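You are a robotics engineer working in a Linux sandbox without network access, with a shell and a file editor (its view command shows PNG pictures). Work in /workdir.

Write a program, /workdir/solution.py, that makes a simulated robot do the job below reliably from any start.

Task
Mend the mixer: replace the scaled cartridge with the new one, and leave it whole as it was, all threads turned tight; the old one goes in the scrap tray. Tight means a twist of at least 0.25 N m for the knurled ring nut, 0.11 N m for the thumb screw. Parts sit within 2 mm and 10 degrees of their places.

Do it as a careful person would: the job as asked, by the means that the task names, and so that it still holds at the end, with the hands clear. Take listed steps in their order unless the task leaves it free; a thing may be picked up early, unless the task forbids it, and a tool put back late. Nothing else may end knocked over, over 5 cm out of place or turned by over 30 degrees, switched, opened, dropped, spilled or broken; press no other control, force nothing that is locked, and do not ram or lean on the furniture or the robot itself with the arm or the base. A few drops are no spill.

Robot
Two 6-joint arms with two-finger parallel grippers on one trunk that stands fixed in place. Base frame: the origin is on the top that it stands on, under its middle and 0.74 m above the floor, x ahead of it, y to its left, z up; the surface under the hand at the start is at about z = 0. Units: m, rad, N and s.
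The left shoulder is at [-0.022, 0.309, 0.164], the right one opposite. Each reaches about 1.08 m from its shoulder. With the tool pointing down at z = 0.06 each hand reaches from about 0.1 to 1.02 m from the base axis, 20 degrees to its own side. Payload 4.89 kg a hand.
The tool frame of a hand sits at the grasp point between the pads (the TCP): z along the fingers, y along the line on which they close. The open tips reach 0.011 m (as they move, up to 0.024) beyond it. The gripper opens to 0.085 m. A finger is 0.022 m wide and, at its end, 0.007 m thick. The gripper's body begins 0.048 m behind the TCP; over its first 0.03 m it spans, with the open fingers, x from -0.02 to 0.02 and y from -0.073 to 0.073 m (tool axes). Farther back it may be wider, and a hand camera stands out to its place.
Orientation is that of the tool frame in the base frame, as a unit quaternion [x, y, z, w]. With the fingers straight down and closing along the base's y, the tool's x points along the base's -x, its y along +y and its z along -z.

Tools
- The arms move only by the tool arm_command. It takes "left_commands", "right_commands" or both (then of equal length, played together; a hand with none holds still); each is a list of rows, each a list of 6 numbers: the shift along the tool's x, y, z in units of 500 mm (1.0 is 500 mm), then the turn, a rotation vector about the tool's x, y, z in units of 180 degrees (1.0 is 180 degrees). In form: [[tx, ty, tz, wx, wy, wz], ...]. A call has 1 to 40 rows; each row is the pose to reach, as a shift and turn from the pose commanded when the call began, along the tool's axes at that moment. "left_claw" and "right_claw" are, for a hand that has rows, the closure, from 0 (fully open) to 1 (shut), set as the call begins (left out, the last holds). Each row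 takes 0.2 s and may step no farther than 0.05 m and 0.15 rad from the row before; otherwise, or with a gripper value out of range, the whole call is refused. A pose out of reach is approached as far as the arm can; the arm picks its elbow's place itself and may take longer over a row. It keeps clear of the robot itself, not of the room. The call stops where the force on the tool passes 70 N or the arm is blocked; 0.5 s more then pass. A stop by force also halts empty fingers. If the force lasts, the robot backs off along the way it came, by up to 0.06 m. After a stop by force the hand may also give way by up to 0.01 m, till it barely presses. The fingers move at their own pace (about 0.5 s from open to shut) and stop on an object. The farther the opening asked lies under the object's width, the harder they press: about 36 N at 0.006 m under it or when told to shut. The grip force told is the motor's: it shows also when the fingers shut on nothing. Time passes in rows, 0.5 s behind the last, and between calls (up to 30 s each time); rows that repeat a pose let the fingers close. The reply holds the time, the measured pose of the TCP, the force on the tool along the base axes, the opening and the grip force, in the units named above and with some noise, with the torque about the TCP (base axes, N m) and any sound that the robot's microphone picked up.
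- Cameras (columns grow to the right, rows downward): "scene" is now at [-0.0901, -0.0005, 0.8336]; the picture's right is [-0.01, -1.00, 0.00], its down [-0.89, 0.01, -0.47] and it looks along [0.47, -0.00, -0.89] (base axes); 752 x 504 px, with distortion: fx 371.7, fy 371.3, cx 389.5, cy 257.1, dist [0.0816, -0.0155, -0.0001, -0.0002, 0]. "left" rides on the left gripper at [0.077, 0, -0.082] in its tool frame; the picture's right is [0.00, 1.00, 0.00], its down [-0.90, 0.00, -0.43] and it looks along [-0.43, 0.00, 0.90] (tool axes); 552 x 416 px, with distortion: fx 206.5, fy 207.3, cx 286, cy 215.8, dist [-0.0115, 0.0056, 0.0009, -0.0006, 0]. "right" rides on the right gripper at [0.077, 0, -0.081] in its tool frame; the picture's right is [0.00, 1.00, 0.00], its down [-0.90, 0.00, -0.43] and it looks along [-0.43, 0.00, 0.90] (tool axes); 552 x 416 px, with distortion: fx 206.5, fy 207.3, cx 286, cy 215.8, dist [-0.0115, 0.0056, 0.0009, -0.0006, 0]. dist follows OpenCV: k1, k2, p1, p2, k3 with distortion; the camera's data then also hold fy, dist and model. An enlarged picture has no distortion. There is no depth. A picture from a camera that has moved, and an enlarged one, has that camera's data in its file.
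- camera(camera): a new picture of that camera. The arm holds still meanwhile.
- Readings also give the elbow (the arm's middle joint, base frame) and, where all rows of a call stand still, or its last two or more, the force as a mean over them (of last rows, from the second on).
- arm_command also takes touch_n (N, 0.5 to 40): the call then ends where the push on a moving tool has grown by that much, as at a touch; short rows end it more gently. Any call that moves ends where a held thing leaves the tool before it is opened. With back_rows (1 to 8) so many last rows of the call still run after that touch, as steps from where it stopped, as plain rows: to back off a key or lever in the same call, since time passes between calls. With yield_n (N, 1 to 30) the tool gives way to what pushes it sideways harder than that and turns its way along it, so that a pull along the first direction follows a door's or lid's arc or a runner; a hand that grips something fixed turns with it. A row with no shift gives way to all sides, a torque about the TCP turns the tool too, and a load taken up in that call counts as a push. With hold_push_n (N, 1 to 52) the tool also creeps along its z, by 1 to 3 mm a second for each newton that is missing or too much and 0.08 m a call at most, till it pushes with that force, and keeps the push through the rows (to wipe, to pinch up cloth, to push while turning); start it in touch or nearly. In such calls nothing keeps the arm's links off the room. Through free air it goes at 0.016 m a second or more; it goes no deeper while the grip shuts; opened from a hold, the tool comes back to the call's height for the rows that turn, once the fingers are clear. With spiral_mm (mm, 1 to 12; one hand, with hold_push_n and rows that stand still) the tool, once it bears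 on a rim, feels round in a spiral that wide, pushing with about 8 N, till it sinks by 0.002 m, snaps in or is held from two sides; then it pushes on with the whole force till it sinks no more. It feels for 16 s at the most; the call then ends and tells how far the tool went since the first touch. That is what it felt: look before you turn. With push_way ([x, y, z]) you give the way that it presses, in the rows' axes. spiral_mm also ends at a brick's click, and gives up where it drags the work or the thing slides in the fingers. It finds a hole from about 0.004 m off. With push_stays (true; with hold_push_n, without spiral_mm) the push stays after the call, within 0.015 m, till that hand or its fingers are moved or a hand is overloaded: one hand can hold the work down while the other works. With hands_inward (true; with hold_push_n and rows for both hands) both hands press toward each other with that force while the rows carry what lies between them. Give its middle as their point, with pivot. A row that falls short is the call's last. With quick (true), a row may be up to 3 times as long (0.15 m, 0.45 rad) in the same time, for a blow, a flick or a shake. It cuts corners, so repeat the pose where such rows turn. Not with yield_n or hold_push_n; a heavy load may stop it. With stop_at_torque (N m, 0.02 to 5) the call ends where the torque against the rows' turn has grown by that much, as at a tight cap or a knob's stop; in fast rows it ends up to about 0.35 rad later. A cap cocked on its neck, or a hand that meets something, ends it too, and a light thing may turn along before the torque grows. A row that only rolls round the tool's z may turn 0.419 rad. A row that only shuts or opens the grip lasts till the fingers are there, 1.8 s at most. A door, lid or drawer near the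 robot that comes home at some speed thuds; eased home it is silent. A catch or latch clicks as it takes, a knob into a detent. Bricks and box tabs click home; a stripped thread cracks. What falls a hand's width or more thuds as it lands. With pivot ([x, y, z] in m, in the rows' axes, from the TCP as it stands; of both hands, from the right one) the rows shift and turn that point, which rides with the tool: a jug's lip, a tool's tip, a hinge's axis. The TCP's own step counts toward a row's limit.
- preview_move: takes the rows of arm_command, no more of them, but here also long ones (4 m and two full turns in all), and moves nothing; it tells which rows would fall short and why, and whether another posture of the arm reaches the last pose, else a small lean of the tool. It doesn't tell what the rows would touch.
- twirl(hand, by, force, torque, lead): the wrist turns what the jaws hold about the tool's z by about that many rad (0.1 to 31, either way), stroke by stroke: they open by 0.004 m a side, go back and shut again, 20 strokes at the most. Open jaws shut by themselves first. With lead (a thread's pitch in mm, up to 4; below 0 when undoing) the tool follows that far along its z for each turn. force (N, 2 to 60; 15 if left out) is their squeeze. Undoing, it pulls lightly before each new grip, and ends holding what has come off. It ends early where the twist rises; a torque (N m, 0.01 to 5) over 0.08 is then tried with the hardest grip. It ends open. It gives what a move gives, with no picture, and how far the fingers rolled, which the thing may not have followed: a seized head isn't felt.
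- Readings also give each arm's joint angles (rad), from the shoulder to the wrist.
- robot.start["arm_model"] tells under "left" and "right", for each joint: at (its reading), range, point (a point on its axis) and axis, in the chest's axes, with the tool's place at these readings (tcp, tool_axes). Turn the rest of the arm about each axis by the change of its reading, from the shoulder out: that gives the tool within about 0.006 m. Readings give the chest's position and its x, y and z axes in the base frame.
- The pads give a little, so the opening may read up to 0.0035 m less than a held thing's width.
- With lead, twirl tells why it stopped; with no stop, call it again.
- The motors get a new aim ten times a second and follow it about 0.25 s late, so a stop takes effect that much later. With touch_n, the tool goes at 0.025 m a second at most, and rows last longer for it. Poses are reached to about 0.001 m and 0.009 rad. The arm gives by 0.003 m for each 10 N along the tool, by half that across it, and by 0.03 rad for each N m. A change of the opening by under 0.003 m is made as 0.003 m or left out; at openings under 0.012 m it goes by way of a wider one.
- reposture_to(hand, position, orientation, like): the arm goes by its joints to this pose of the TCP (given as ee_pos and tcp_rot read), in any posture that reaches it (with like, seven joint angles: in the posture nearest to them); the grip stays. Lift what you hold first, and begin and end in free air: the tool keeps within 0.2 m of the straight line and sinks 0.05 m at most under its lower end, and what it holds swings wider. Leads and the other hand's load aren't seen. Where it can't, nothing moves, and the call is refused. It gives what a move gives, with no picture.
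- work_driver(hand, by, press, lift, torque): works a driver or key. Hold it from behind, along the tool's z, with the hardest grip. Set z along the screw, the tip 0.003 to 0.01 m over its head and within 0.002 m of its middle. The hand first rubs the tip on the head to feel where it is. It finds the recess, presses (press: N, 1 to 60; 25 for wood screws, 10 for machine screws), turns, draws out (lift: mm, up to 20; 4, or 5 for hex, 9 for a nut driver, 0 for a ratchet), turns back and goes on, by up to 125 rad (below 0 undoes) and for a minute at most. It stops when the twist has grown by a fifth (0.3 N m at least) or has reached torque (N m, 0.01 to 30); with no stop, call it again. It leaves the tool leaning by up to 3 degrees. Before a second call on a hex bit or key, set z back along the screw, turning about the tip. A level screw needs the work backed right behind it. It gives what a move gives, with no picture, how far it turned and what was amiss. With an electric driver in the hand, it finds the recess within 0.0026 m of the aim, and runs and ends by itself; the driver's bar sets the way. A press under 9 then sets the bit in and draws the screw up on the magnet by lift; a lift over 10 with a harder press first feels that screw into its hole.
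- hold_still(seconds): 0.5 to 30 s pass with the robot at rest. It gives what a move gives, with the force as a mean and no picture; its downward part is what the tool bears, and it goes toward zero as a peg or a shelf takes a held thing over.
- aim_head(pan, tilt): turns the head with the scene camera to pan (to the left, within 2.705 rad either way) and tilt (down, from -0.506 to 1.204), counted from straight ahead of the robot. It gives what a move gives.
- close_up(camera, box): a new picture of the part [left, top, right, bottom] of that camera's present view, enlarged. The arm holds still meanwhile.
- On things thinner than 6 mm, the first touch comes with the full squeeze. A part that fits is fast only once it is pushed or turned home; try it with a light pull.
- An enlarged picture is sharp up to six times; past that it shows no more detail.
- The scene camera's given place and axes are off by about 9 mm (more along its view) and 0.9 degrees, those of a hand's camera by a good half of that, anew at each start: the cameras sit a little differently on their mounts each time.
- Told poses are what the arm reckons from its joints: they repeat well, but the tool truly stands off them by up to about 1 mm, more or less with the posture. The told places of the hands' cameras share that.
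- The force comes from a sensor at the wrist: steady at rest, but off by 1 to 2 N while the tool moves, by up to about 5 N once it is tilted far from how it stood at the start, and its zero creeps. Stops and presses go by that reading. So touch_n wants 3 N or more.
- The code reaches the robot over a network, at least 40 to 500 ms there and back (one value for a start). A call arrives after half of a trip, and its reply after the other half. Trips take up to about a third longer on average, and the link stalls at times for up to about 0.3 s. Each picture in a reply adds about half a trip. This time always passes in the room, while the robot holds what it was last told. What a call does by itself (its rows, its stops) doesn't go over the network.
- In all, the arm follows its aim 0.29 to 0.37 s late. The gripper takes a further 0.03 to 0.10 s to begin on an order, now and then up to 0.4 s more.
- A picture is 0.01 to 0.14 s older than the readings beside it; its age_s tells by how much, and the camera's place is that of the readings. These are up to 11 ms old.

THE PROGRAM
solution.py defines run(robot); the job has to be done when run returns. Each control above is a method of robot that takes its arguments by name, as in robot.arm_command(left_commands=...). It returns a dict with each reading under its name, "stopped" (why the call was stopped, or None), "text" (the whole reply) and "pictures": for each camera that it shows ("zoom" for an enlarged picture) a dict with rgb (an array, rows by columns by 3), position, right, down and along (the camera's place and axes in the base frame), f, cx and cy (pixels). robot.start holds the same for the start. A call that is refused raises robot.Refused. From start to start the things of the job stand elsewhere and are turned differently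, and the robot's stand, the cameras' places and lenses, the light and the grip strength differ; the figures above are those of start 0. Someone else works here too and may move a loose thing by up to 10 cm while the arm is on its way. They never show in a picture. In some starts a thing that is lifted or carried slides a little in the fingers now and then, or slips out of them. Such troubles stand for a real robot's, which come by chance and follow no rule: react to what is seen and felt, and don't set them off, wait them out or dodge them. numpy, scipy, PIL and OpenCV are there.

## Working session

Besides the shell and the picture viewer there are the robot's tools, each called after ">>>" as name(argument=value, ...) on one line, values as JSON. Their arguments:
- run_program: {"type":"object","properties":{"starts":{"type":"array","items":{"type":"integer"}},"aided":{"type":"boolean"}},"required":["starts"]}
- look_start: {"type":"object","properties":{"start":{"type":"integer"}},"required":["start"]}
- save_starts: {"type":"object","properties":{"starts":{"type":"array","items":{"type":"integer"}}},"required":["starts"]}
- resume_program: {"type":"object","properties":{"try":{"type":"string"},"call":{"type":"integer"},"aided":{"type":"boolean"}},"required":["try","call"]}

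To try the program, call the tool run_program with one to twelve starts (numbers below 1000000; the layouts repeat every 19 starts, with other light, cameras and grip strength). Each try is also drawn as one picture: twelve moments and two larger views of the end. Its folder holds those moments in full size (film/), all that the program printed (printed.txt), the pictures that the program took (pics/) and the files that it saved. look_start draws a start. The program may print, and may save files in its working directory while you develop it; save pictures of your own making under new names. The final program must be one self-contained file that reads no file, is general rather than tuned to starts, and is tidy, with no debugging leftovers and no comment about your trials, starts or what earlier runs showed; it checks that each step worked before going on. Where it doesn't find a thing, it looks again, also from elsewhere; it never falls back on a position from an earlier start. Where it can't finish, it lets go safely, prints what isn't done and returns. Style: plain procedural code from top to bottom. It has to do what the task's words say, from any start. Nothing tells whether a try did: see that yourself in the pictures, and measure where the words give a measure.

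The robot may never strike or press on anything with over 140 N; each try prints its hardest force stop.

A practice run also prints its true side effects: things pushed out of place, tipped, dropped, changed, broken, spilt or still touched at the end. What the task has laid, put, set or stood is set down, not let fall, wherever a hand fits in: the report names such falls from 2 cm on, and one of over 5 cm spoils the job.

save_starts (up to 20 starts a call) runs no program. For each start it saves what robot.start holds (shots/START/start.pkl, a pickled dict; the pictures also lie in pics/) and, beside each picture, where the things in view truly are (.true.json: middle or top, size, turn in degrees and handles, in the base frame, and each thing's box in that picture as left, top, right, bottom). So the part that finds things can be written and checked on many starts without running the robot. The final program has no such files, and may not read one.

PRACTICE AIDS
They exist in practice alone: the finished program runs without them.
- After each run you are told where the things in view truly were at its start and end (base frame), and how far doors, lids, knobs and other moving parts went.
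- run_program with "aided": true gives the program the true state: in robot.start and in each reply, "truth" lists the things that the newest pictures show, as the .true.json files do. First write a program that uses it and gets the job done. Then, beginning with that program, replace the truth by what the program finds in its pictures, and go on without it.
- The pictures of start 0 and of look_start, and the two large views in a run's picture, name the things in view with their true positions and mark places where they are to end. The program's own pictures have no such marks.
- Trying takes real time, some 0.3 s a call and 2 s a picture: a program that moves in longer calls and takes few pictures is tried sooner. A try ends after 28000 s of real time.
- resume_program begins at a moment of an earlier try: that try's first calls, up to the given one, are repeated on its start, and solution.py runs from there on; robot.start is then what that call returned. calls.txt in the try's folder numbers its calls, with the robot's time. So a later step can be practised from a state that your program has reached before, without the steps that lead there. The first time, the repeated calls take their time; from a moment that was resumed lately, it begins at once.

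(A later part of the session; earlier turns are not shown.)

>>> run_program(starts=[0,1,3,5], aided=true)

```text
start 0: the program ran to its end; ended at 499 s after 227 calls; force stops 0; side effects: none; picture: runs/025_start0/film.png
truly, at the start (base frame, m): new cartridge middle [0.233, -0.302, 0.042], turned -6.0 degrees; mixer lever middle [0.245, -0.09, 0.188], turned -90.0 degrees; chrome shroud middle [0.245, -0.13, 0.161], turned -90.0 degrees; thumb screw middle [0.245, -0.13, 0.199], turned -90.0 degrees; scrap top [0.26, 0.16, 0.004], turned -90.0 degrees; leaflet middle [0.519, -0.174, 0.133], turned -98.0 degrees
truly, at the end (base frame, m): new cartridge middle [0.245, -0.13, 0.153], turned -90.0 degrees; mixer lever middle [0.245, -0.09, 0.187], turned -90.0 degrees; chrome shroud middle [0.245, -0.13, 0.161], turned 157.0 degrees; thumb screw middle [0.245, -0.13, 0.199], turned 45.0 degrees; scaled cartridge middle [0.255, 0.157, 0.046], turned -59.0 degrees; scrap top [0.26, 0.16, 0.004], turned -90.0 degrees
The mixer is mended.
calls 227 time 498.5

start 1: the program ran to its end; ended at 361 s after 169 calls; force stops 0; side effects: none; picture: runs/025_start1/film.png
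truly, at the start (base frame, m): new cartridge middle [0.336, -0.361, 0.042], turned -16.0 degrees; mixer lever middle [0.295, -0.14, 0.188], turned -90.0 degrees; chrome shroud middle [0.295, -0.18, 0.161], turned -90.0 degrees; thumb screw middle [0.295, -0.18, 0.199], turned -90.0 degrees; scrap top [0.31, 0.11, 0.004], turned -90.0 degrees; leaflet middle [0.544, -0.214, 0.133], turned -106.0 degrees
truly, at the end (base frame, m): new cartridge middle [0.335, -0.361, 0.042], turned -14.0 degrees; mixer lever middle [0.071, -0.202, 0.013], turned 17.0 degrees; knurled ring nut middle [0.649, 0.11, 0.007], turned -7.0 degrees; chrome shroud middle [0.5, 0.14, 0.011], turned -141.0 degrees; thumb screw middle [0.109, -0.19, 0.024], turned -179.0 degrees; scaled cartridge middle [0.311, 0.111, 0.046], turned -59.0 degrees; scrap top [0.31, 0.11, 0.004], turned -90.0 degrees; leaflet middle [0.544, -0.214, 0.133], turned -106.0 degrees; scrap tray middle [0.31, 0.11, 0.016], turned -90.0 degrees
While trying to fit the new cartridge: there is no free place for the new cartridge.
While trying to fit the new cartridge: the new cartridge does not sit as it should.
While trying to fit the new cartridge: the fingers did not get the new cartridge.
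While trying to fit the new cartridge: the fingers did not get the new cartridge.
Not done: fit the new cartridge; fit the ring nut and turn it tight; fit the shroud; fit the lever; turn the thumb screw tight.
calls 169 time 360.7

start 3: the program ran to its end; ended at 521 s after 229 calls; force stops 0; side effects: none; picture: runs/025_start3/film.png
truly, at the start (base frame, m): new cartridge middle [0.243, -0.1, 0.042], turned 142.0 degrees; mixer lever middle [0.245, 0.059, 0.188], turned -90.0 degrees; chrome shroud middle [0.245, 0.02, 0.161], turned -90.0 degrees; thumb screw middle [0.245, 0.02, 0.199], turned -90.0 degrees; scrap top [0.26, 0.31, 0.004], turned -90.0 degrees; leaflet middle [0.6, 0.078, 0.133], turned -77.0 degrees
truly, at the end (base frame, m): new cartridge middle [0.245, 0.02, 0.153], turned -90.0 degrees; mixer lever middle [0.245, 0.06, 0.187], turned -90.0 degrees; chrome shroud middle [0.245, 0.02, 0.161], turned 140.0 degrees; thumb screw middle [0.245, 0.02, 0.199], turned 47.0 degrees; scaled cartridge middle [0.259, 0.303, 0.046], turned -45.0 degrees; scrap top [0.26, 0.31, 0.004], turned -90.0 degrees
The mixer is mended.
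calls 229 time 520.9

start 5: the program ran to its end; ended at 646 s after 261 calls; force stops 0; side effects: none; picture: runs/025_start5/film.png
truly, at the start (base frame, m): new cartridge middle [0.221, -0.317, 0.042], turned -36.0 degrees; mixer lever middle [0.195, -0.14, 0.188], turned -90.0 degrees; chrome shroud middle [0.195, -0.18, 0.161], turned -90.0 degrees; thumb screw middle [0.195, -0.18, 0.199], turned -90.0 degrees; scrap top [0.21, 0.11, 0.004], turned -90.0 degrees; leaflet middle [0.498, -0.033, 0.133], turned -83.0 degrees
truly, at the end (base frame, m): new cartridge middle [0.195, -0.18, 0.153], turned -90.0 degrees; mixer lever middle [0.195, -0.14, 0.187], turned -91.0 degrees; chrome shroud middle [0.195, -0.18, 0.161], turned 170.0 degrees; thumb screw middle [0.195, -0.18, 0.199], turned 47.0 degrees; scaled cartridge middle [0.208, 0.107, 0.046], turned -59.0 degrees; scrap top [0.21, 0.11, 0.004], turned -90.0 degrees
While trying to fit the shroud: the shroud does not sit as it should.
While trying to fit the shroud: the shroud does not sit as it should.
The mixer is mended.
calls 261 time 645.9
```

```bash
cd /workdir && cat > dev/tr.sh <<'E'
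#!/bin/bash
# tr.sh run from-pattern [lines]
awk -v p="$2" 'f||$0~p{f=1;print}' /workdir/runs/$1/trace.txt | grep -v 'preview every' | sed 's/ g=[0-9.]*//; s/ arm / /; s/  */ /g; s/, /,/g; s/claw=/c/; s/hold_push_n/push/; s/touch_n=4 //' | cut -c1-${4:-170} | head -n ${3:-200}
E
chmod +x dev/tr.sh; grep -A3 trim_cam runs/025*/trace.txt | grep fit; dev/tr.sh 025_start0 'take_from_table left new' 190
```

```text
runs/025_start0/trace.txt-   -> fit ([ 0.0003 -0.0003], 0.8123) 
runs/025_start1/trace.txt-   -> fit ([ 0.0014 -0.001 ], 0.8398) 
runs/025_start3/trace.txt-   -> fit ([0.0013 0.0002], 0.7857) 
runs/025_start5/trace.txt-   -> fit ([ 0.0005 -0.0003], 0.8126) 
take_from_table left new cartridge
 #116 t=253.1 n=25 c0.412 p=[ 235.8 -299.6 120.5] y=-57.1 F=[0.0,0.6,-0.2] Tz=0.0 w=0.0504 
measure left new cartridge
 #117 close_up left new cartridge:[ 233 -302 42]y-6t0
 -> search (0.5313,<[ 231.7 -301.4 0. ] yaw -1.8 tilt 0.0>) 
 -> fit ([ 0.0004 -0.0001 0. -0.0683],0.8550) 
 -> measure True <[ 232.1 -301.5 0. ] yaw 174.3 tilt 0.0>
 #119 t=256.6 n=11 p=[ 232.8 -301.6 77.8] y=-57.1 F=[0.2,0.2,0.1] Tz=0.0 w=0.0504 
 #120 t=258.3 n=2 c1.0 p=[ 232.8 -301.7 78.2] y=-57.1 F=[0.4,1.0,0.6] Tz=-0.03 w=0.0256 
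 #121 t=259.5 n=3 p=[ 232.6 -301.4 102.2] y=-57.1 F=[0.6,0.7,-2.2] Tz=-0.03 w=0.0256 
 -> take_from_table True 
slide_on new cartridge
 #122 t=264.0 n=19 p=[ 243.1 -129.5 258.1] y=-141.5 F=[0.3,0.6,-0.9] Tz=-0.02 w=0.0256 
measure_in_hand
 #123 close_up left new cartridge:[ 243 -130 222]y-90t0
 -> fit ([-0.0001 0.0001 -0. 0.0003 -0.0103],0.7494) 
 -> fit ([-0.0016 -0.0001 0.0012 0.0253 0.0019],0.6760) 
 -> fit ([-0.0024 -0.0001 0.0021 0.0353 0.0073],0.6973) 
 -> measure_in_hand True <[ 0.4 0.1 78.1] yaw 129.2 tilt 0.1> world <[ 242.5 -129.2 180.2] yaw 89.3 tilt 0.2>
 #124 t=268.8 n=40 p=[ 245.2 -130.7 223.1] y=-141.5 F=[-0.1,1.1,-0.9] Tz=-0.02 w=0.0256 row 20: TOUCH 
 #125 t=270.7 push=8 n=6 p=[ 245.1 -130.3 203.8] y=-141.5 F=[0.2,1.4,-0.5] Tz=-0.02 w=0.0256 
 #126 t=272.5 push=8 n=6 p=[ 245.1 -130.5 190.4] y=-141.5 F=[-0.2,4.3,0.0] Tz=-0.02 w=0.0256 
 #127 t=274.4 push=15 n=6 p=[ 245.4 -130.5 189.1] y=-141.5 F=[-1.7,7.2,13.1] Tz=-0.04 w=0.0256 
 #128 t=276.7 n=2 c0.412 p=[ 245.3 -130.3 189.1] y=-141.5 F=[0.1,0.4,0.6] Tz=-0.01 w=0.0504 
check_seated new cartridge
 #129 t=278.1 n=4 c0.412 p=[ 244.3 -130.6 226.5] y=-141.5 F=[0.7,0.9,-0.9] Tz=-0.03 w=0.0504 
 #130 t=279.1 n=2 p=[ 244.2 -130.5 231.6] y=-141.5 F=[-0.3,1.0,0.1] Tz=-0.03 w=0.0504 
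measure_on_mixer left new cartridge
 #131 close_up left new cartridge:[ 245 -130 153]y-90t0
 -> fit ([ 0.0001 0. 0.0012 -0.0001 0.0081 0.0028],0.7060) 
 -> measure_on_mixer <[0.1 0. 1.2] yaw -0.0 tilt 0.5> 
take_from_table left ring nut
 #133 t=284.4 n=22 c0.224 p=[592.2 168.1 66.4] y=-96.7 F=[0.1,1.1,0.4] Tz=-0.02 w=0.0664 
 #134 t=285.5 n=2 p=[590. 170.1 68.6] y=-96.6 F=[-0.2,0.5,-0.1] Tz=-0.03 w=0.0664 
measure left ring nut
 #135 close_up left 
 -> search (0.7665,<[591. 170. 0.] yaw -24.8 tilt 0.0>) 
 -> fit ([ 0.0002 -0.0004 0.0001 -0.0213],0.8033) 
 -> measure True <[591. 169.5 0.1] yaw -26.1 tilt 0.0>
 #137 t=288.9 n=12 p=[591.7 169. 23.6] y=-96.6 F=[-0.1,0.9,0.6] Tz=-0.02 w=0.0664 
 #138 t=290.7 n=2 c1.0 p=[591.7 169. 23.8] y=-96.6 F=[-0.5,0.5,0.0] Tz=-0.02 w=0.0508 
 #139 t=292.0 n=3 p=[591.1 169.1 48.8] y=-96.6 F=[-0.4,0.0,-1.2] Tz=-0.03 w=0.0508 
 -> take_from_table True 
slide_on ring nut
 #140 t=298.4 n=29 p=[ 299. -110.5 291.8] y=78.4 F=[0.4,0.5,-1.3] Tz=-0.03 w=0.0508 
 #141 t=300.5 n=7 p=[ 244.5 -129.9 230.8] y=102.6 F=[-0.1,0.4,-0.8] Tz=-0.02 w=0.0508 
measure_in_hand
 #142 close_up left 
 -> fit ([ 0.0005 0.0001 -0.0001 -0.0002 0. ],0.9527) 
 -> fit ([ 0.0009 0.0001 -0.0007 0.0016 0. ],0.9635) 
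 -> fit ([ 0.0009 0.0001 -0.0007 0.0016 0. ],0.9635) 
 -> measure_in_hand True <[ 0.8 0.1 23.6] yaw -70.6 tilt 0.4> world <[ 244.1 -129.2 207.4] yaw 173.2 tilt 0.6>
 #143 t=305.2 n=19 p=[ 244.6 -130.4 180. ] y=102.6 F=[-0.4,0.5,0.6] Tz=-0.02 w=0.0508 row 19: TOUCH 
 #144 t=307.0 push=6 n=6 p=[ 244.6 -130.3 180. ] y=102.6 F=[-1.2,1.4,5.1] Tz=-0.02 w=0.0508 
 #145 t=308.7 n=2 c0.224 p=[ 244.6 -130.3 180. ] y=102.6 F=[-0.4,0.3,0.3] Tz=-0.02 w=0.0659 
screw_down ring nut
 #146 t=309.9 n=3 p=[ 244.5 -130.4 177.5] y=102.1 F=[-0.5,-0.4,0.5] Tz=-0.02 w=0.0659 
 #147 t=311.8 n=2 c1.0 p=[ 244.3 -130.4 177.9] y=102.1 F=[-0.2,0.5,3.0] Tz=-0.01 w=0.0504 
 #148 t=315.2 stop_at_torque=0.12 n=14 p=[ 244.9 -130.1 176.5] y=141.4 F=[0.1,0.6,1.2] Tz=-0.01 w=0.0504 
 #149 t=316.5 n=2 c0.224 p=[ 244.9 -130.1 176.4] y=141.4 F=[0.5,0.9,0.4] Tz=-0.02 w=0.0659 
 #150 t=319.9 n=14 p=[ 244.8 -130. 176. ] y=102.3 F=[-0.1,0.6,0.5] Tz=-0.02 w=0.0659 
 #151 t=321.8 n=2 c1.0 p=[ 244.7 -130.1 176.2] y=102.2 F=[0.0,0.4,0.5] Tz=-0.02 w=0.0508 
 #152 t=325.6 stop_at_torque=0.12 n=14 p=[ 244.6 -130.2 174.9] y=141.5 F=[0.2,-0.5,-0.5] Tz=0.04 w=0.0508 
 #153 t=326.9 n=2 c0.224 p=[ 244.6 -130.2 174.9] y=141.5 F=[0.6,-0.1,-0.1] Tz=-0.01 w=0.0664 
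 #154 t=330.3 n=14 p=[ 244.5 -130.2 174.4] y=102.3 F=[0.4,0.7,0.3] Tz=-0.02 w=0.0664 
 #155 t=332.2 n=2 c1.0 p=[ 244.6 -130.2 174.7] y=102.2 F=[-0.8,0.7,0.5] Tz=-0.04 w=0.0508 
 #156 t=335.6 stop_at_torque=0.12 n=14 p=[ 244.4 -130.2 173.3] y=141.5 F=[0.7,0.9,0.2] Tz=0.01 w=0.0508 
 #157 t=336.9 n=2 c0.224 p=[ 244.6 -130.3 173.4] y=141.5 F=[0.9,0.2,-0.4] Tz=0.0 w=0.0659 
 #158 t=340.3 n=14 p=[ 244.7 -130.3 174. ] y=102.3 F=[0.0,0.2,-0.1] Tz=-0.01 w=0.0659 
 #159 t=342.2 n=2 c1.0 p=[ 244.6 -130.3 174.1] y=102.3 F=[-0.4,0.5,-0.3] Tz=-0.01 w=0.05 
 #160 t=345.2 stop_at_torque=0.12 n=28 p=[ 244.4 -130. 173.5] y=-22.3 F=[-0.1,0.4,-0.7] Tz=-0.19 w=0.05 row 13: the torque grew by the amount asked 
 #161 t=346.6 n=2 c0.224 p=[ 244.5 -130. 173.2] y=-21.9 F=[0.2,0.4,-1.0] Tz=-0.02 w=0.0664 
 #162 t=359.7 twi hand=left by=1.5 force=30 torque=0.38 lead=1.5 p=[ 244.9 -130.4 173.3] y=-38.9 F=[-0.2,-0.2,-0.2] Tz=-0.02 w=0.0748 the twist at the wrist rose to the t
 #163 t=361.0 n=2 c0.224 p=[ 244.9 -130.4 173.3] y=-38.9 F=[0.3,-0.2,0.1] Tz=-0.02 w=0.0668 
check_seated ring nut
 #164 t=362.4 n=4 c0.224 p=[ 244.7 -129.9 231.9] y=-38.9 F=[-0.1,0.5,-0.3] Tz=-0.02 w=0.0668 
measure_on_mixer left ring nut
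 #165 close_up left 
 -> fit ([ 0.0005 0.0004 -0.0001 -0.0001 0.0053 -0.0059],0.7196) 
 -> measure_on_mixer <[ 0.5 0.4 -0.1] yaw -0.0 tilt 0.5> 
take_from_table left shroud
 #167 t=367.3 n=20 c0.106 p=[438.7 171.3 69.4] y=6.1 F=[0.1,0.6,0.1] Tz=0.0 w=0.0769 
measure left shroud
 #168 close_up left 
 -> search (0.6585,<[441. 170. 0.] yaw 41.5 tilt 0.0>) 
 -> fit ([-0.0001 0.0001 0.0001 -0.0179],0.8904) 
 -> measure True <[440.8 170.1 0.1] yaw 40.5 tilt 0.0>
 #170 t=370.7 n=12 p=[440.5 168.9 24. ] y=6.1 F=[0.7,0.6,-0.3] Tz=-0.01 w=0.0769 
 #171 t=372.5 n=2 c1.0 p=[440.5 168.9 24.1] y=6.1 F=[0.3,0.0,0.4] Tz=-0.02 w=0.0571 
 #172 t=373.8 n=3 p=[440.5 168.8 49.5] y=6.1 F=[-0.1,0.0,-0.3] Tz=-0.03 w=0.0571 
 -> take_from_table True 
slide_on shroud
 #173 t=378.4 n=20 p=[ 245.3 -129.9 231.1] y=-57.7 F=[0.3,0.7,0.1] Tz=-0.02 w=0.0571 
measure_in_hand
 #174 close_up left 
 -> fit ([ 0.0003 0.0002 0. 0.0001 -0. ],0.9342) 
 -> fit ([ 0.0002 0.0002 0.0001 -0. -0. ],0.9244) 
 -> fit ([ 0.0002 0.0002 0.0001 -0. -0. ],0.9244) 
 -> measure_in_hand True <[-0.1 0.2 24. ] yaw -34.4 tilt 0.1> world <[ 245.1 -130. 207.5] yaw -23.3 tilt 0.3>
 #175 t=382.2 n=23 p=[ 244.7 -129.7 187.3] y=-58.2 F=[-0.1,0.8,-0.7] Tz=-0.02 w=0.0571 row 15: TOUCH 
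 #176 t=384.1 push=8 n=6 p=[ 244.2 -129.6 176.7] y=-58.2 F=[-0.4,1.0,0.4] Tz=-0.01 w=0.0571 
 #177 t=385.9 push=8 n=6 p=[ 244.4 -129.6 175.5] y=-58.2 F=[-0.9,2.4,7.3] Tz=-0.01 w=0.0571 
 #178 t=387.8 push=22 n=6 p=[ 244.1 -129.2 174.1] y=-58.2 F=[-6.3,9.6,21.8] Tz=0.01 w=0.0571 heard: snap
 #179 t=389.9 n=2 c0.106 p=[ 244.1 -129.2 174.1] y=-58.2 F=[0.6,0.3,0.0] Tz=0.0 w=0.0764 
check_seated shroud
 #180 t=391.3 n=4 c0.106 p=[ 244.9 -131.4 223.4] y=-58.2 F=[0.4,0.0,-0.8] Tz=-0.01 w=0.0764 
 #181 t=392.4 n=2 p=[ 245. -130. 231.8] y=-58.2 F=[0.0,-0.5,-0.8] Tz=-0.04 w=0.0764 
measure_on_mixer left shroud
 #182 close_up left 
 -> fit ([ 0.0002 0.0003 0.0001 -0.0002 0.0034 -0.003 ],0.8918) 
 -> measure_on_mixer <[0.2 0.3 0.1] yaw -0.0 tilt 0.3> 
take_from_table left lever
 #184 t=397.6 n=22 c0.247 p=[ 50.1 -189.5 71.5] y=-168.1 F=[0.0,-0.8,1.0] Tz=-0.01 w=0.0645 
measure left lever
 #185 close_up left 
 -> search (0.6549,<[ 52. -190. 0.] yaw -168.2 tilt 0.0>) 
 -> fit ([ 0.0008 -0. -0.0001 0.0054],0.8085) 
 -> measure True <[ 51.2 -190.1 -0.1] yaw -167.9 tilt 0.0>
 #187 t=400.9 n=12 p=[ 51.9 -190.8 26.3] y=-168.1 F=[0.5,0.1,-0.2] Tz=0.0 w=0.0645 
 #188 t=402.2 n=2 c1.0 p=[ 52. -190.8 26.5] y=-168.1 F=[-0.2,0.5,2.2] Tz=-0.01 w=0.0441 
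 #189 t=403.4 n=3 p=[ 51.9 -190.6 50.8] y=-168.1 F=[-0.2,-0.7,-2.8] Tz=-0.01 w=0.0441 
 -> take_from_table True 
slide_on lever
 #190 t=409.5 n=27 p=[ 183.6 -156.9 248.7] y=3.3 F=[0.4,0.6,-1.7] Tz=-0.01 w=0.0441 
 #191 t=412.9 n=14 p=[ 244.7 -130.6 234.1] y=89.2 F=[0.5,0.1,-0.9] Tz=0.0 w=0.0441 
measure_in_hand
 #192 close_up left 
 -> fit ([ 0.001 -0.0001 0. -0.0001 -0. ],0.7365) 
 -> fit ([ 0.0011 -0.0001 -0.0001 -0.0069 -0. ],0.7680) 
 -> fit ([ 0.0016 -0.0001 -0.0005 0.0005 -0. ],0.7897) 
 -> measure_in_hand True <[ 0.2 -0.1 26.6] yaw -0.1 tilt 0.5> world <[ 244.7 -129.5 207.8] yaw 89.4 tilt 0.8>
 #193 t=415.6 n=21 p=[ 244.8 -130.4 219.5] y=89.7 F=[-0.5,1.7,0.2] Tz=0.0 w=0.0441 row 9: TOUCH 
 #194 t=417.4 push=8 n=6 p=[ 244.8 -130.4 219.4] y=89.7 F=[-0.8,5.7,5.6] Tz=0.01 w=0.0441 
 #195 t=420.6 push=8 spiral_mm=4 n=2 p=[ 244.4 -129.1 201.9] y=89.8 F=[-0.6,-0.3,0.7] Tz=0.0 w=0.0441 row 2: it sank and bears again,or is held from two sides the left to
 #196 t=422.4 push=10 n=6 p=[ 244.4 -129.1 201.9] y=89.8 F=[-1.3,1.5,9.6] Tz=0.0 w=0.0441 
 #197 t=424.5 n=2 c0.247 p=[ 244.4 -129.1 201.9] y=89.8 F=[-0.3,-0.4,0.9] Tz=0.0 w=0.0645 
check_seated lever
 #198 t=425.8 n=3 c0.247 p=[ 244.3 -129.6 227.6] y=89.8 F=[0.3,-0.7,-0.5] Tz=-0.02 w=0.0645 
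 #199 t=426.8 n=2 p=[ 244.6 -130.6 232.1] y=89.8 F=[-0.6,0.1,-0.2] Tz=-0.02 w=0.0645 
measure_on_mixer left lever
 #200 close_up left 
 -> fit ([ 0.0001 0.0005 0.0005 -0.0017 0.0105 -0.006 ],0.8560) 
 -> measure_on_mixer <[0.1 0.5 0.5] yaw -0.1 tilt 0.7> 
screw_down thumb screw
 #201 t=428.6 n=5 c0.6 p=[ 245.1 -131.3 259.4] y=102.1 F=[-0.4,-0.4,0.2] Tz=-0.01 w=0.0344 
 #202 t=431.0 n=9 p=[ 244.1 -130.6 229.5] y=102.6 F=[0.1,0.0,0.3] Tz=0.01 w=0.0344 
 #203 t=432.2 n=2 c1.0 p=[ 244.9 -130.2 230.1] y=102.6 F=[2.5,0.3,1.7] Tz=-0.02 w=0.0208 
 #204 t=433.3 n=2 p=[ 244.9 -130.2 230.1] y=102.6 F=[0.9,0.0,0.9] Tz=-0.01 w=0.0208 
 #205 t=437.5 stop_at_torque=0.06 n=14 p=[ 244.7 -130.2 229.2] y=141.6 F=[0.1,0.1,-0.1] Tz=-0.01 w=0.0208 
 #206 t=438.8 n=2 c0.6 p=[ 244.7 -130.2 229.2] y=141.6 F=[0.2,0.2,-0.3] Tz=-0.01 w=0.0344 
 #207 t=442.2 n=14 p=[ 244.7 -130.1 229.1] y=102.7 F=[-0.3,-0.8,0.4] Tz=-0.02 w=0.0344 
 #208 t=443.5 n=2 c1.0 p=[ 244.6 -130.1 229.3] y=102.7 F=[-0.7,-0.8,0.9] Tz=0.0 w=0.0208 
 #209 t=446.9 stop_at_torque=0.06 n=14 p=[ 244.6 -130.2 228.6] y=141.7 F=[0.5,0.7,-0.6] Tz=-0.04 w=0.0208 
 #210 t=448.2 n=2 c0.6 p=[ 244.6 -130.2 228.5] y=141.7 F=[0.5,0.2,-0.9] Tz=-0.01 w=0.0344 
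 #211 t=451.6 n=14 p=[ 244.6 -130.3 228.5] y=102.8 F=[0.6,0.4,-0.1] Tz=-0.01 w=0.0344 
 #212 t=452.9 n=2 c1.0 p=[ 244.6 -130.3 228.7] y=102.7 F=[0.9,0.3,0.9] Tz=0.0 w=0.0208 
 #213 t=456.7 stop_at_torque=0.06 n=14 p=[ 244.8 -130.1 228.1] y=141.5 F=[0.0,0.9,2.1] Tz=0.01 w=0.0208 
 #214 t=458.0 n=2 c0.6 p=[ 244.8 -130.2 228.1] y=141.9 F=[-0.3,0.9,0.0] Tz=-0.01 w=0.0344 
 #215 t=461.4 n=14 p=[ 244.5 -130.3 227.4] y=102.7 F=[0.5,0.3,-0.3] Tz=-0.01 w=0.0344 
 #216 t=462.7 n=2 c1.0 p=[ 244.5 -130.2 227.6] y=102.7 F=[0.4,0.1,0.2] Tz=0.0 w=0.0208 
 #217 t=466.1 stop_at_torque=0.06 n=14 p=[ 244.7 -130. 226.9] y=141.8 F=[-0.4,0.1,0.5] Tz=0.0 w=0.0208 
 #218 t=467.4 n=2 c0.6 p=[ 244.7 -130. 226.9] y=141.8 F=[-0.7,0.1,0.4] Tz=0.0 w=0.0344 
 #219 t=470.8 n=14 p=[ 244.9 -130. 226.7] y=102.8 F=[0.2,0.8,0.1] Tz=-0.01 w=0.0344 
 #220 t=472.1 n=2 c1.0 p=[ 244.8 -130.1 226.9] y=102.8 F=[-1.2,0.5,0.7] Tz=0.0 w=0.0208 
 #221 t=475.8 stop_at_torque=0.06 n=28 p=[ 244.6 -129.9 226.5] y=-57.5 F=[-0.3,-0.2,0.5] Tz=-0.07 w=0.0208 row 16: the torque grew by the amount asked 
 #222 t=477.0 n=2 c0.6 p=[ 244.5 -129.9 226.5] y=-57.5 F=[-0.1,-0.1,0.0] Tz=-0.01 w=0.0344 
 #223 t=489.8 twi hand=left by=1.5 force=30 torque=0.2 lead=0.8 p=[ 244.5 -129.9 226.6] y=-80.8 F=[-0.3,0.5,0.5] Tz=-0.01 w=0.0315 the twist at the wrist rose to the torq
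 #224 t=490.9 n=2 c0.6 p=[ 244.5 -129.9 226.6] y=-80.8 F=[-0.2,0.1,0.2] Tz=-0.01 w=0.0344 
check_seated thumb screw
 #225 t=492.1 n=3 c0.6 p=[ 244.5 -130.1 256.2] y=-80.8 F=[0.3,0.3,-0.5] Tz=-0.03 w=0.0344 
measure_on_mixer left thumb screw
 #226 close_up left thumb screw:[ 245 -130 199]y45t0
 -> fit ([-0.0001 0.0001 -0.0007 0. -0.0021 -0.0004],0.9093) 
 -> measure_on_mixer <[-0.1 0.1 -0.7] yaw 0.0 tilt 0.1> 
 #227 t=498.5 n=28 p=[521.3 517.1 399.7] y=28.5 F=[-0.3,-0.7,0.3] Tz=-0.02 w=0.0344 
```

```bash
cd /workdir && dev/tr.sh 025_start1 'take_from_table left new' 60; echo; dev/tr.sh 025_start5 'take_from_table left shroud' 95 | grep -v 'measure_in_hand$'
```

```text
take_from_table left new cartridge
 #117 preview left hand would fall short: row 5 (row 5: joint 3 at its end (1 is at the shoulder); short by 0.017 m and 0.017 rad; another posture of the reache
 #118 preview left hand would fall short: row 5 (row 5: joint 3 at its end (1 is at the shoulder); short by 0.017 m and 0.017 rad; another posture of the reache
 #119 preview left hand would fall short: row 5 (row 5: joint 3 at its end (1 is at the shoulder); short by 0.017 m and 0.035 rad; another posture of the reache
 #120 preview left hand would fall short: row 5 (row 5: joint 3 at its end (1 is at the shoulder); short by 0.017 m and 0.035 rad; another posture of the reache
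 #121 preview left hand would fall short: row 5 (row 5: joint 3 at its end (1 is at the shoulder); short by 0.017 m and 0.052 rad; another posture of the reache
 #122 preview left hand would fall short: row 5 (row 5: joint 3 at its end (1 is at the shoulder); short by 0.017 m and 0.052 rad; another posture of the reache
 -> take_from_table False 
 #123 t=269.0 n=22 p=[520. 517.4 400.4] y=28.7 F=[0.1,-0.1,0.2] Tz=-0.01 w=0.0503 
align_camera right
 #124 t=274.4 Rn=23 Rc0.0 p=[ 421.5 -616.7 399.5] y=32.0 F=[0.1,0.7,0.2] Tz=0.02 w=0.0851 
 #125 t=279.1 Rn=20 Rc0.0 p=[ 295.5 -179.6 340.2] y=159.5 F=[-0.1,0.6,0.3] Tz=0.01 w=0.0851 
 #126 camera right 
 -> search (0.3972,<[ 293. -179.9 0. ] yaw 90.3 tilt 0.0>) 
 #127 t=281.5 Rn=6 p=[ 291.5 -178. 275.5] y=159.5 F=[0.2,0.5,0.8] Tz=0.01 w=0.0851 
 #128 close_up right 
 -> search (0.3799,<[ 292. -180.9 0. ] yaw 90.3 tilt 0.0>) 
 #129 t=285.6 Rn=15 p=[ 291.5 -178.1 275.3] y=68.2 F=[-0.1,0.7,0.6] Tz=0.01 w=0.0851 
 #130 close_up right 
 -> search (0.4628,<[ 296. -176.9 0. ] yaw 90.3 tilt 0.0>) 
 #131 t=289.7 Rn=15 p=[ 293.2 -178.9 275. ] y=-23.9 F=[0.2,0.6,0.5] Tz=0.0 w=0.0851 
 #132 close_up right 
 -> search (0.3842,<[ 299. -180.9 0. ] yaw 90.3 tilt 0.0>) 
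 #133 t=293.7 Rn=15 p=[ 292.9 -180. 274.8] y=-115.7 F=[0.8,0.0,0.1] Tz=-0.01 w=0.0851 
 #134 close_up right 
 -> search (0.3898,<[ 294. -184.9 0. ] yaw 90.3 tilt 0.0>) 
 -> fit ([-0.0018 -0.0023 0.0016 0.005 0.0022 0.0016 0.2954 -0.1804 1.574 ],0.6370) 
 -> align_camera <[ 295.4 -180.4 0. ] yaw 90.2 tilt 0.0> 
take_from_table right new cartridge
 #136 t=297.8 Rn=14 Rc0.412 p=[ 337.9 -363.4 122.8] y=-160.5 F=[0.3,0.4,0.2] Tz=0.0 w=0.05 
measure right new cartridge
 #137 close_up right new cartridge:[ 336 -361 42]y-16t0
 -> search (0.5313,<[ 336.9 -362.2 0. ] yaw 76.2 tilt 0.0>) 
 -> fit ([ 0.0002 0.0003 0.0001 -0.0254],0.7899) 
 -> measure True <[ 336.7 -361.9 0.1] yaw 164.7 tilt 0.0>
 #139 t=300.7 Rn=7 Rc0.412 p=[ 335.4 -361.4 122.6] y=-130.3 F=[0.3,0.7,0.1] Tz=0.0 w=0.05 
measure right new cartridge
 #140 close_up right new cartridge:[ 336 -361 42]y-16t0
 -> search (0.4897,<[ 336.7 -362.9 0. ] yaw 74.4 tilt 0.0>) 
 -> fit ([0.0005 0.0003 0.0001 0.0042],0.7087) 
 -> measure True <[ 336.5 -362.3 0.1] yaw 164.6 tilt 0.0>
 #142 t=304.4 Rn=12 p=[ 334.8 -361.8 77.6] y=-130.5 F=[0.4,-0.2,0.4] Tz=0.0 w=0.05 
 #143 t=306.0 Rn=2 Rc1.0 p=[ 334.8 -361.9 77.9] y=-130.5 F=[0.5,0.2,1.0] Tz=0.01 w=0.0259 
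 #144 t=307.4 Rn=3 p=[ 334.4 -361.6 102.7] y=-130.5 F=[0.8,0.3,-0.3] Tz=-0.01 w=0.0259 
 -> take_from_table True 
free_place right new cartridge
 SETBACK in free_place there is no free place for the new cartridge
 #145 t=309.4 Rn=3 p=[ 334.2 -361.4 132.6] y=-130.5 F=[0.4,0.5,-0.8] Tz=-0.01 w=0.0259 
slide_on new cartridge
 #146 t=314.8 n=23 p=[467.8 -15.6 401.3] y=-142.4 F=[0.7,0.2,0.3] Tz=0.01 w=0.0503 
 #147 t=318.3 n=14 p=[ 294.1 -178.7 257. ] y=155.0 F=[0.2,0.1,0.5] Tz=0.01 w=0.0503 
measure_in_hand
 #148 close_up right new cartridge:[ 335 -361 97]y-16t0
 -> fit ([-0.0008 -0.0005 -0. 0.0003 0.0018],0.6377) 
 -> fit ([-0.0022 -0.0002 0.0006 0.0297 -0.0062],0.6165) 
 -> fit ([-0.0024 -0.0002 0.0008 0.0313 -0.0048],0.6070) 
 -> measure_in_hand True <[-0.5 -0.5 77.8] yaw 64.8 tilt 0.3> world <[ 335.7 -361.9 54.7] yaw 164.9 tilt 0.0>
 #149 t=327.5 n=40 p=[ 294.9 -180.6 190.7] y=155.0 F=[0.1,0.2,0.5] Tz=0.01 w=0.0503 
 #150 t=328.7 n=2 p=[ 294.9 -179.7 186.4] y=154.9 F=[0.0,0.3,0.4] Tz=0.01 w=0.0503 
 #151 t=331.4 push=15 n=6 p=[ 294.7 -180.6 171.3] y=155.0 F=[-2.1,2.9,16.4] Tz=0.04 w=0.05 

take_from_table left shroud
 #173 t=435.6 n=28 c0.106 p=[350.8 290. 69.9] y=14.3 F=[-0.2,0.3,0.0] Tz=0.0 w=0.0763 
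measure left shroud
 #174 close_up left 
 -> search (0.6120,<[352. 290. 0.] yaw 65.8 tilt 0.0>) 
 -> fit ([-0.0002 0.0003 0.0001 -0.0238],0.8524) 
 -> measure True <[351.6 289.9 0.1] yaw 64.4 tilt 0.0>
 #176 t=439.7 n=12 p=[351.7 289.4 24.2] y=14.3 F=[-0.5,0.6,-0.2] Tz=0.01 w=0.0763 
 #177 t=441.9 n=2 c1.0 p=[351.6 289.4 24.3] y=14.5 F=[-0.2,0.0,-0.4] Tz=0.0 w=0.0577 
 #178 t=443.4 n=3 p=[351.1 289.5 48.8] y=14.5 F=[-0.1,0.8,-0.7] Tz=-0.02 w=0.0577 
 -> take_from_table True 
slide_on shroud
 #179 t=449.9 n=28 p=[ 196.4 -179. 233.5] y=-64.4 F=[-0.8,0.7,-0.7] Tz=0.0 w=0.0577 
 #180 close_up left 
 -> fit ([ 0.0007 0.0006 0.0001 0.0001 -0. ],0.9327) 
 -> fit ([0.0006 0.0006 0.0003 0.0001 0. ],0.9321) 
 -> fit ([0.0006 0.0006 0.0002 0.0006 0. ],0.9324) 
 -> measure_in_hand True <[ 0.6 0.6 24.2] yaw -49.9 tilt 0.1> world <[ 195.8 -178.4 209.8] yaw -14.5 tilt 0.5>
 #181 t=455.5 n=24 p=[ 195.3 -179.7 178.7] y=-64.9 F=[-0.7,0.5,-0.2] Tz=-0.01 w=0.0577 row 21: TOUCH 
 #182 t=457.6 push=8 n=6 p=[ 195.4 -179.8 175.7] y=-64.9 F=[-1.2,3.0,7.2] Tz=0.0 w=0.0577 
 #183 t=459.7 push=22 n=6 p=[ 195.5 -180.5 172.9] y=-65.0 F=[-2.2,5.2,18.5] Tz=-0.06 w=0.057 
 #184 t=462.1 n=2 c0.106 p=[ 195.4 -180.5 173.2] y=-65.0 F=[-0.4,0.6,-0.3] Tz=-0.01 w=0.0763 
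check_seated shroud
 #185 t=463.8 n=4 c0.106 p=[ 195.7 -179.4 223. ] y=-65.0 F=[-0.5,0.4,-1.2] Tz=-0.05 w=0.0763 
 #186 t=465.1 n=2 p=[ 195.4 -178.9 231.8] y=-65.0 F=[-0.3,-0.1,-0.9] Tz=-0.01 w=0.0763 
measure_on_mixer left shroud
 #187 close_up left 
 -> fit ([ 0.0003 -0. 0.0019 -0.0001 0.0028 0.0009],0.9005) 
 -> measure_on_mixer <[ 0.3 -0. 1.9] yaw -0.0 tilt 0.2> 
 SETBACK in check_seated the shroud does not sit as it should
 #188 t=467.0 n=3 c0.102 p=[ 195.2 -179.5 262.3] y=-65.0 F=[-0.2,-0.2,-0.9] Tz=-0.01 w=0.0763 
take_from_mixer shroud
 #189 t=468.9 n=5 c0.106 p=[ 195. -178.6 213.9] y=-65.0 F=[-0.4,0.0,-0.3] Tz=0.0 w=0.0763 
 #190 t=472.1 n=11 p=[ 195.4 -179.8 175.1] y=-64.5 F=[-0.3,0.7,0.0] Tz=0.01 w=0.0763 
 #191 t=474.4 n=2 c1.0 p=[ 195.4 -179.9 175.4] y=-64.5 F=[-1.0,0.4,2.3] Tz=-0.01 w=0.057 
 #192 t=476.2 touch_n=40 n=4 p=[ 195.1 -179.7 186.6] y=-64.5 F=[-0.7,1.0,-1.1] Tz=-0.02 w=0.057 
 #193 t=478.1 n=5 p=[ 195.4 -180. 237.1] y=-64.5 F=[0.0,0.5,-1.0] Tz=-0.02 w=0.057 
slide_on shroud
 #194 t=479.8 n=4 p=[ 195.3 -179.5 231.8] y=-65.0 F=[-0.4,0.7,-0.5] Tz=0.01 w=0.057 
 #195 close_up left 
 -> fit ([-0.0004 0.0004 -0.0001 -0.0001 0. ],0.7338) 
 -> fit ([ 0.0003 0.0006 -0.0012 -0.0007 0. ],0.9383) 
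 -> fit ([ 0.0003 0.0006 -0.0012 -0.0007 0. ],0.9383) 
 -> measure_in_hand True <[ 0.8 0.6 24.2] yaw -154.7 tilt 0.2> world <[ 194.8 -179.1 208.2] yaw 89.7 tilt 0.1>
 #196 t=484.4 n=24 p=[ 196.2 -180.1 187.2] y=-64.4 F=[-0.6,0.5,-0.8] Tz=-0.02 w=0.057 row 17: TOUCH 
 #197 t=486.5 push=8 n=6 p=[ 195.7 -180. 175.3] y=-64.5 F=[-1.2,2.9,7.1] Tz=0.01 w=0.057 
 #198 t=488.6 push=22 n=6 p=[ 195.8 -180.5 173.3] y=-64.5 F=[-2.1,5.5,20.1] Tz=0.0 w=0.057 
 #199 t=491.0 n=2 c0.106 p=[ 195.7 -180.4 173.6] y=-64.5 F=[-0.1,0.7,-0.1] Tz=0.0 w=0.0763 
check_seated shroud
 #200 t=492.7 n=4 c0.106 p=[ 196. -179.2 222.7] y=-64.5 F=[-0.6,0.4,-0.2] Tz=-0.01 w=0.0763 
 #201 t=494.0 n=2 p=[ 194.5 -179. 231.9] y=-64.5 F=[-0.6,0.5,-0.4] Tz=-0.02 w=0.0763 
measure_on_mixer left shroud
 #202 close_up left 
 -> fit ([ 0.0003 -0.0002 0.0018 -0.0001 0.0029 0.0015],0.8890) 
 -> measure_on_mixer <[ 0.3 -0.2 1.8] yaw -0.0 tilt 0.2> 
 SETBACK in check_seated the shroud does not sit as it should
 #203 t=495.9 n=3 c0.102 p=[ 194.7 -179. 261.9] y=-64.5 F=[0.1,0.4,-0.9] Tz=-0.03 w=0.0763 
take_from_mixer shroud
 #204 t=497.9 n=5 c0.106 p=[ 195.9 -179.8 214.2] y=-64.5 F=[0.3,0.6,0.1] Tz=0.0 w=0.0763 
 #205 t=501.0 n=11 p=[ 194.9 -179.3 174.6] y=-64.5 F=[-0.3,0.6,0.1] Tz=-0.02 w=0.0763 
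 #206 t=503.2 n=2 c1.0 p=[ 194.9 -179.3 175. ] y=-64.5 F=[0.1,0.6,-0.1] Tz=-0.04 w=0.057 
 #207 t=504.9 touch_n=40 n=4 p=[ 195. -179.3 187.1] y=-64.5 F=[-0.2,0.1,-1.0] Tz=-0.02 w=0.057 
 #208 t=506.8 n=5 p=[ 194.9 -179.4 236.3] y=-64.5 F=[-0.6,0.5,-0.9] Tz=-0.02 w=0.057 
slide_on shroud
 #209 t=508.5 n=4 p=[ 194.9 -179.3 232.3] y=-64.5 F=[-0.5,0.3,-0.8] Tz=0.0 w=0.057 
 #210 close_up left 
 -> fit ([-0.0004 0.0004 -0.0001 -0.0001 0. ],0.7069) 
 -> fit ([ 0.0002 0.0005 -0.0012 -0.0024 0. ],0.9275) 
 -> fit ([ 0.0002 0.0005 -0.0012 -0.0024 0. ],0.9275) 
 -> measure_in_hand True <[-0.1 0.5 23.8] yaw -154.7 tilt 0.2> world <[ 194.9 -179.4 209. ] yaw 90.3 tilt 0.2>
 #211 t=513.2 n=24 p=[ 195.6 -179.4 186.5] y=-64.5 F=[-1.8,1.5,-1.0] Tz=-0.03 w=0.057 row 17: TOUCH 
 #212 t=515.3 push=8 n=6 p=[ 195.3 -179.3 174.9] y=-64.5 F=[-1.5,3.2,8.7] Tz=-0.02 w=0.057 
 #213 t=517.4 push=22 n=6 p=[ 195. -178.9 173.4] y=-64.5 F=[-4.0,8.3,20.3] Tz=-0.02 w=0.057 heard: snap
 #214 t=519.7 n=2 c0.106 p=[ 195. -178.9 173.5] y=-64.6 F=[-0.3,0.7,-0.3] Tz=-0.01 w=0.0763 
check_seated shroud
 #215 t=521.5 n=4 c0.106 p=[ 195.9 -179.8 222. ] y=-64.6 F=[-0.2,0.5,-0.6] Tz=-0.03 w=0.0763 
 #216 t=522.8 n=2 p=[ 196. -179.8 232.2] y=-64.6 F=[-0.3,0.6,-0.9] Tz=-0.02 w=0.0763 
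measure_on_mixer left shroud
 #217 close_up left 
 -> fit ([ 0.0003 0.0001 0.0003 -0.0002 0.0054 -0.0018],0.8955) 
 -> measure_on_mixer <[0.3 0.1 0.3] yaw -0.0 tilt 0.3> 
take_from_table left lever
 #219 t=528.0 n=18 c0.247 p=[ 19.6 -188.2 71.4] y=8.8 F=[-0.5,0.6,-0.2] Tz=0.02 w=0.0644 
measure left lever
 #220 close_up left 
 -> search (0.6793,<[ 22. -190. 0.] yaw -170.8 tilt 0.0>) 
 -> fit ([ 0.0004 0.0002 -0. -0.0021],0.7460) 
 -> measure True <[ 21.7 -190.3 -0. ] yaw -170.9 tilt 0.0>
 #222 t=532.1 n=12 p=[ 21.1 -190.5 25.8] y=9.3 F=[-0.8,0.4,0.1] Tz=-0.01 w=0.0644 
 #223 t=533.8 n=2 c1.0 p=[ 21.1 -190.8 26. ] y=9.3 F=[-0.4,0.6,-0.3] Tz=-0.01 w=0.0441 
 #224 t=535.3 n=3 p=[ 21. -190.3 50.2] y=9.3 F=[-0.6,0.9,-2.2] Tz=-0.03 w=0.0441 
 -> take_from_table True 
```

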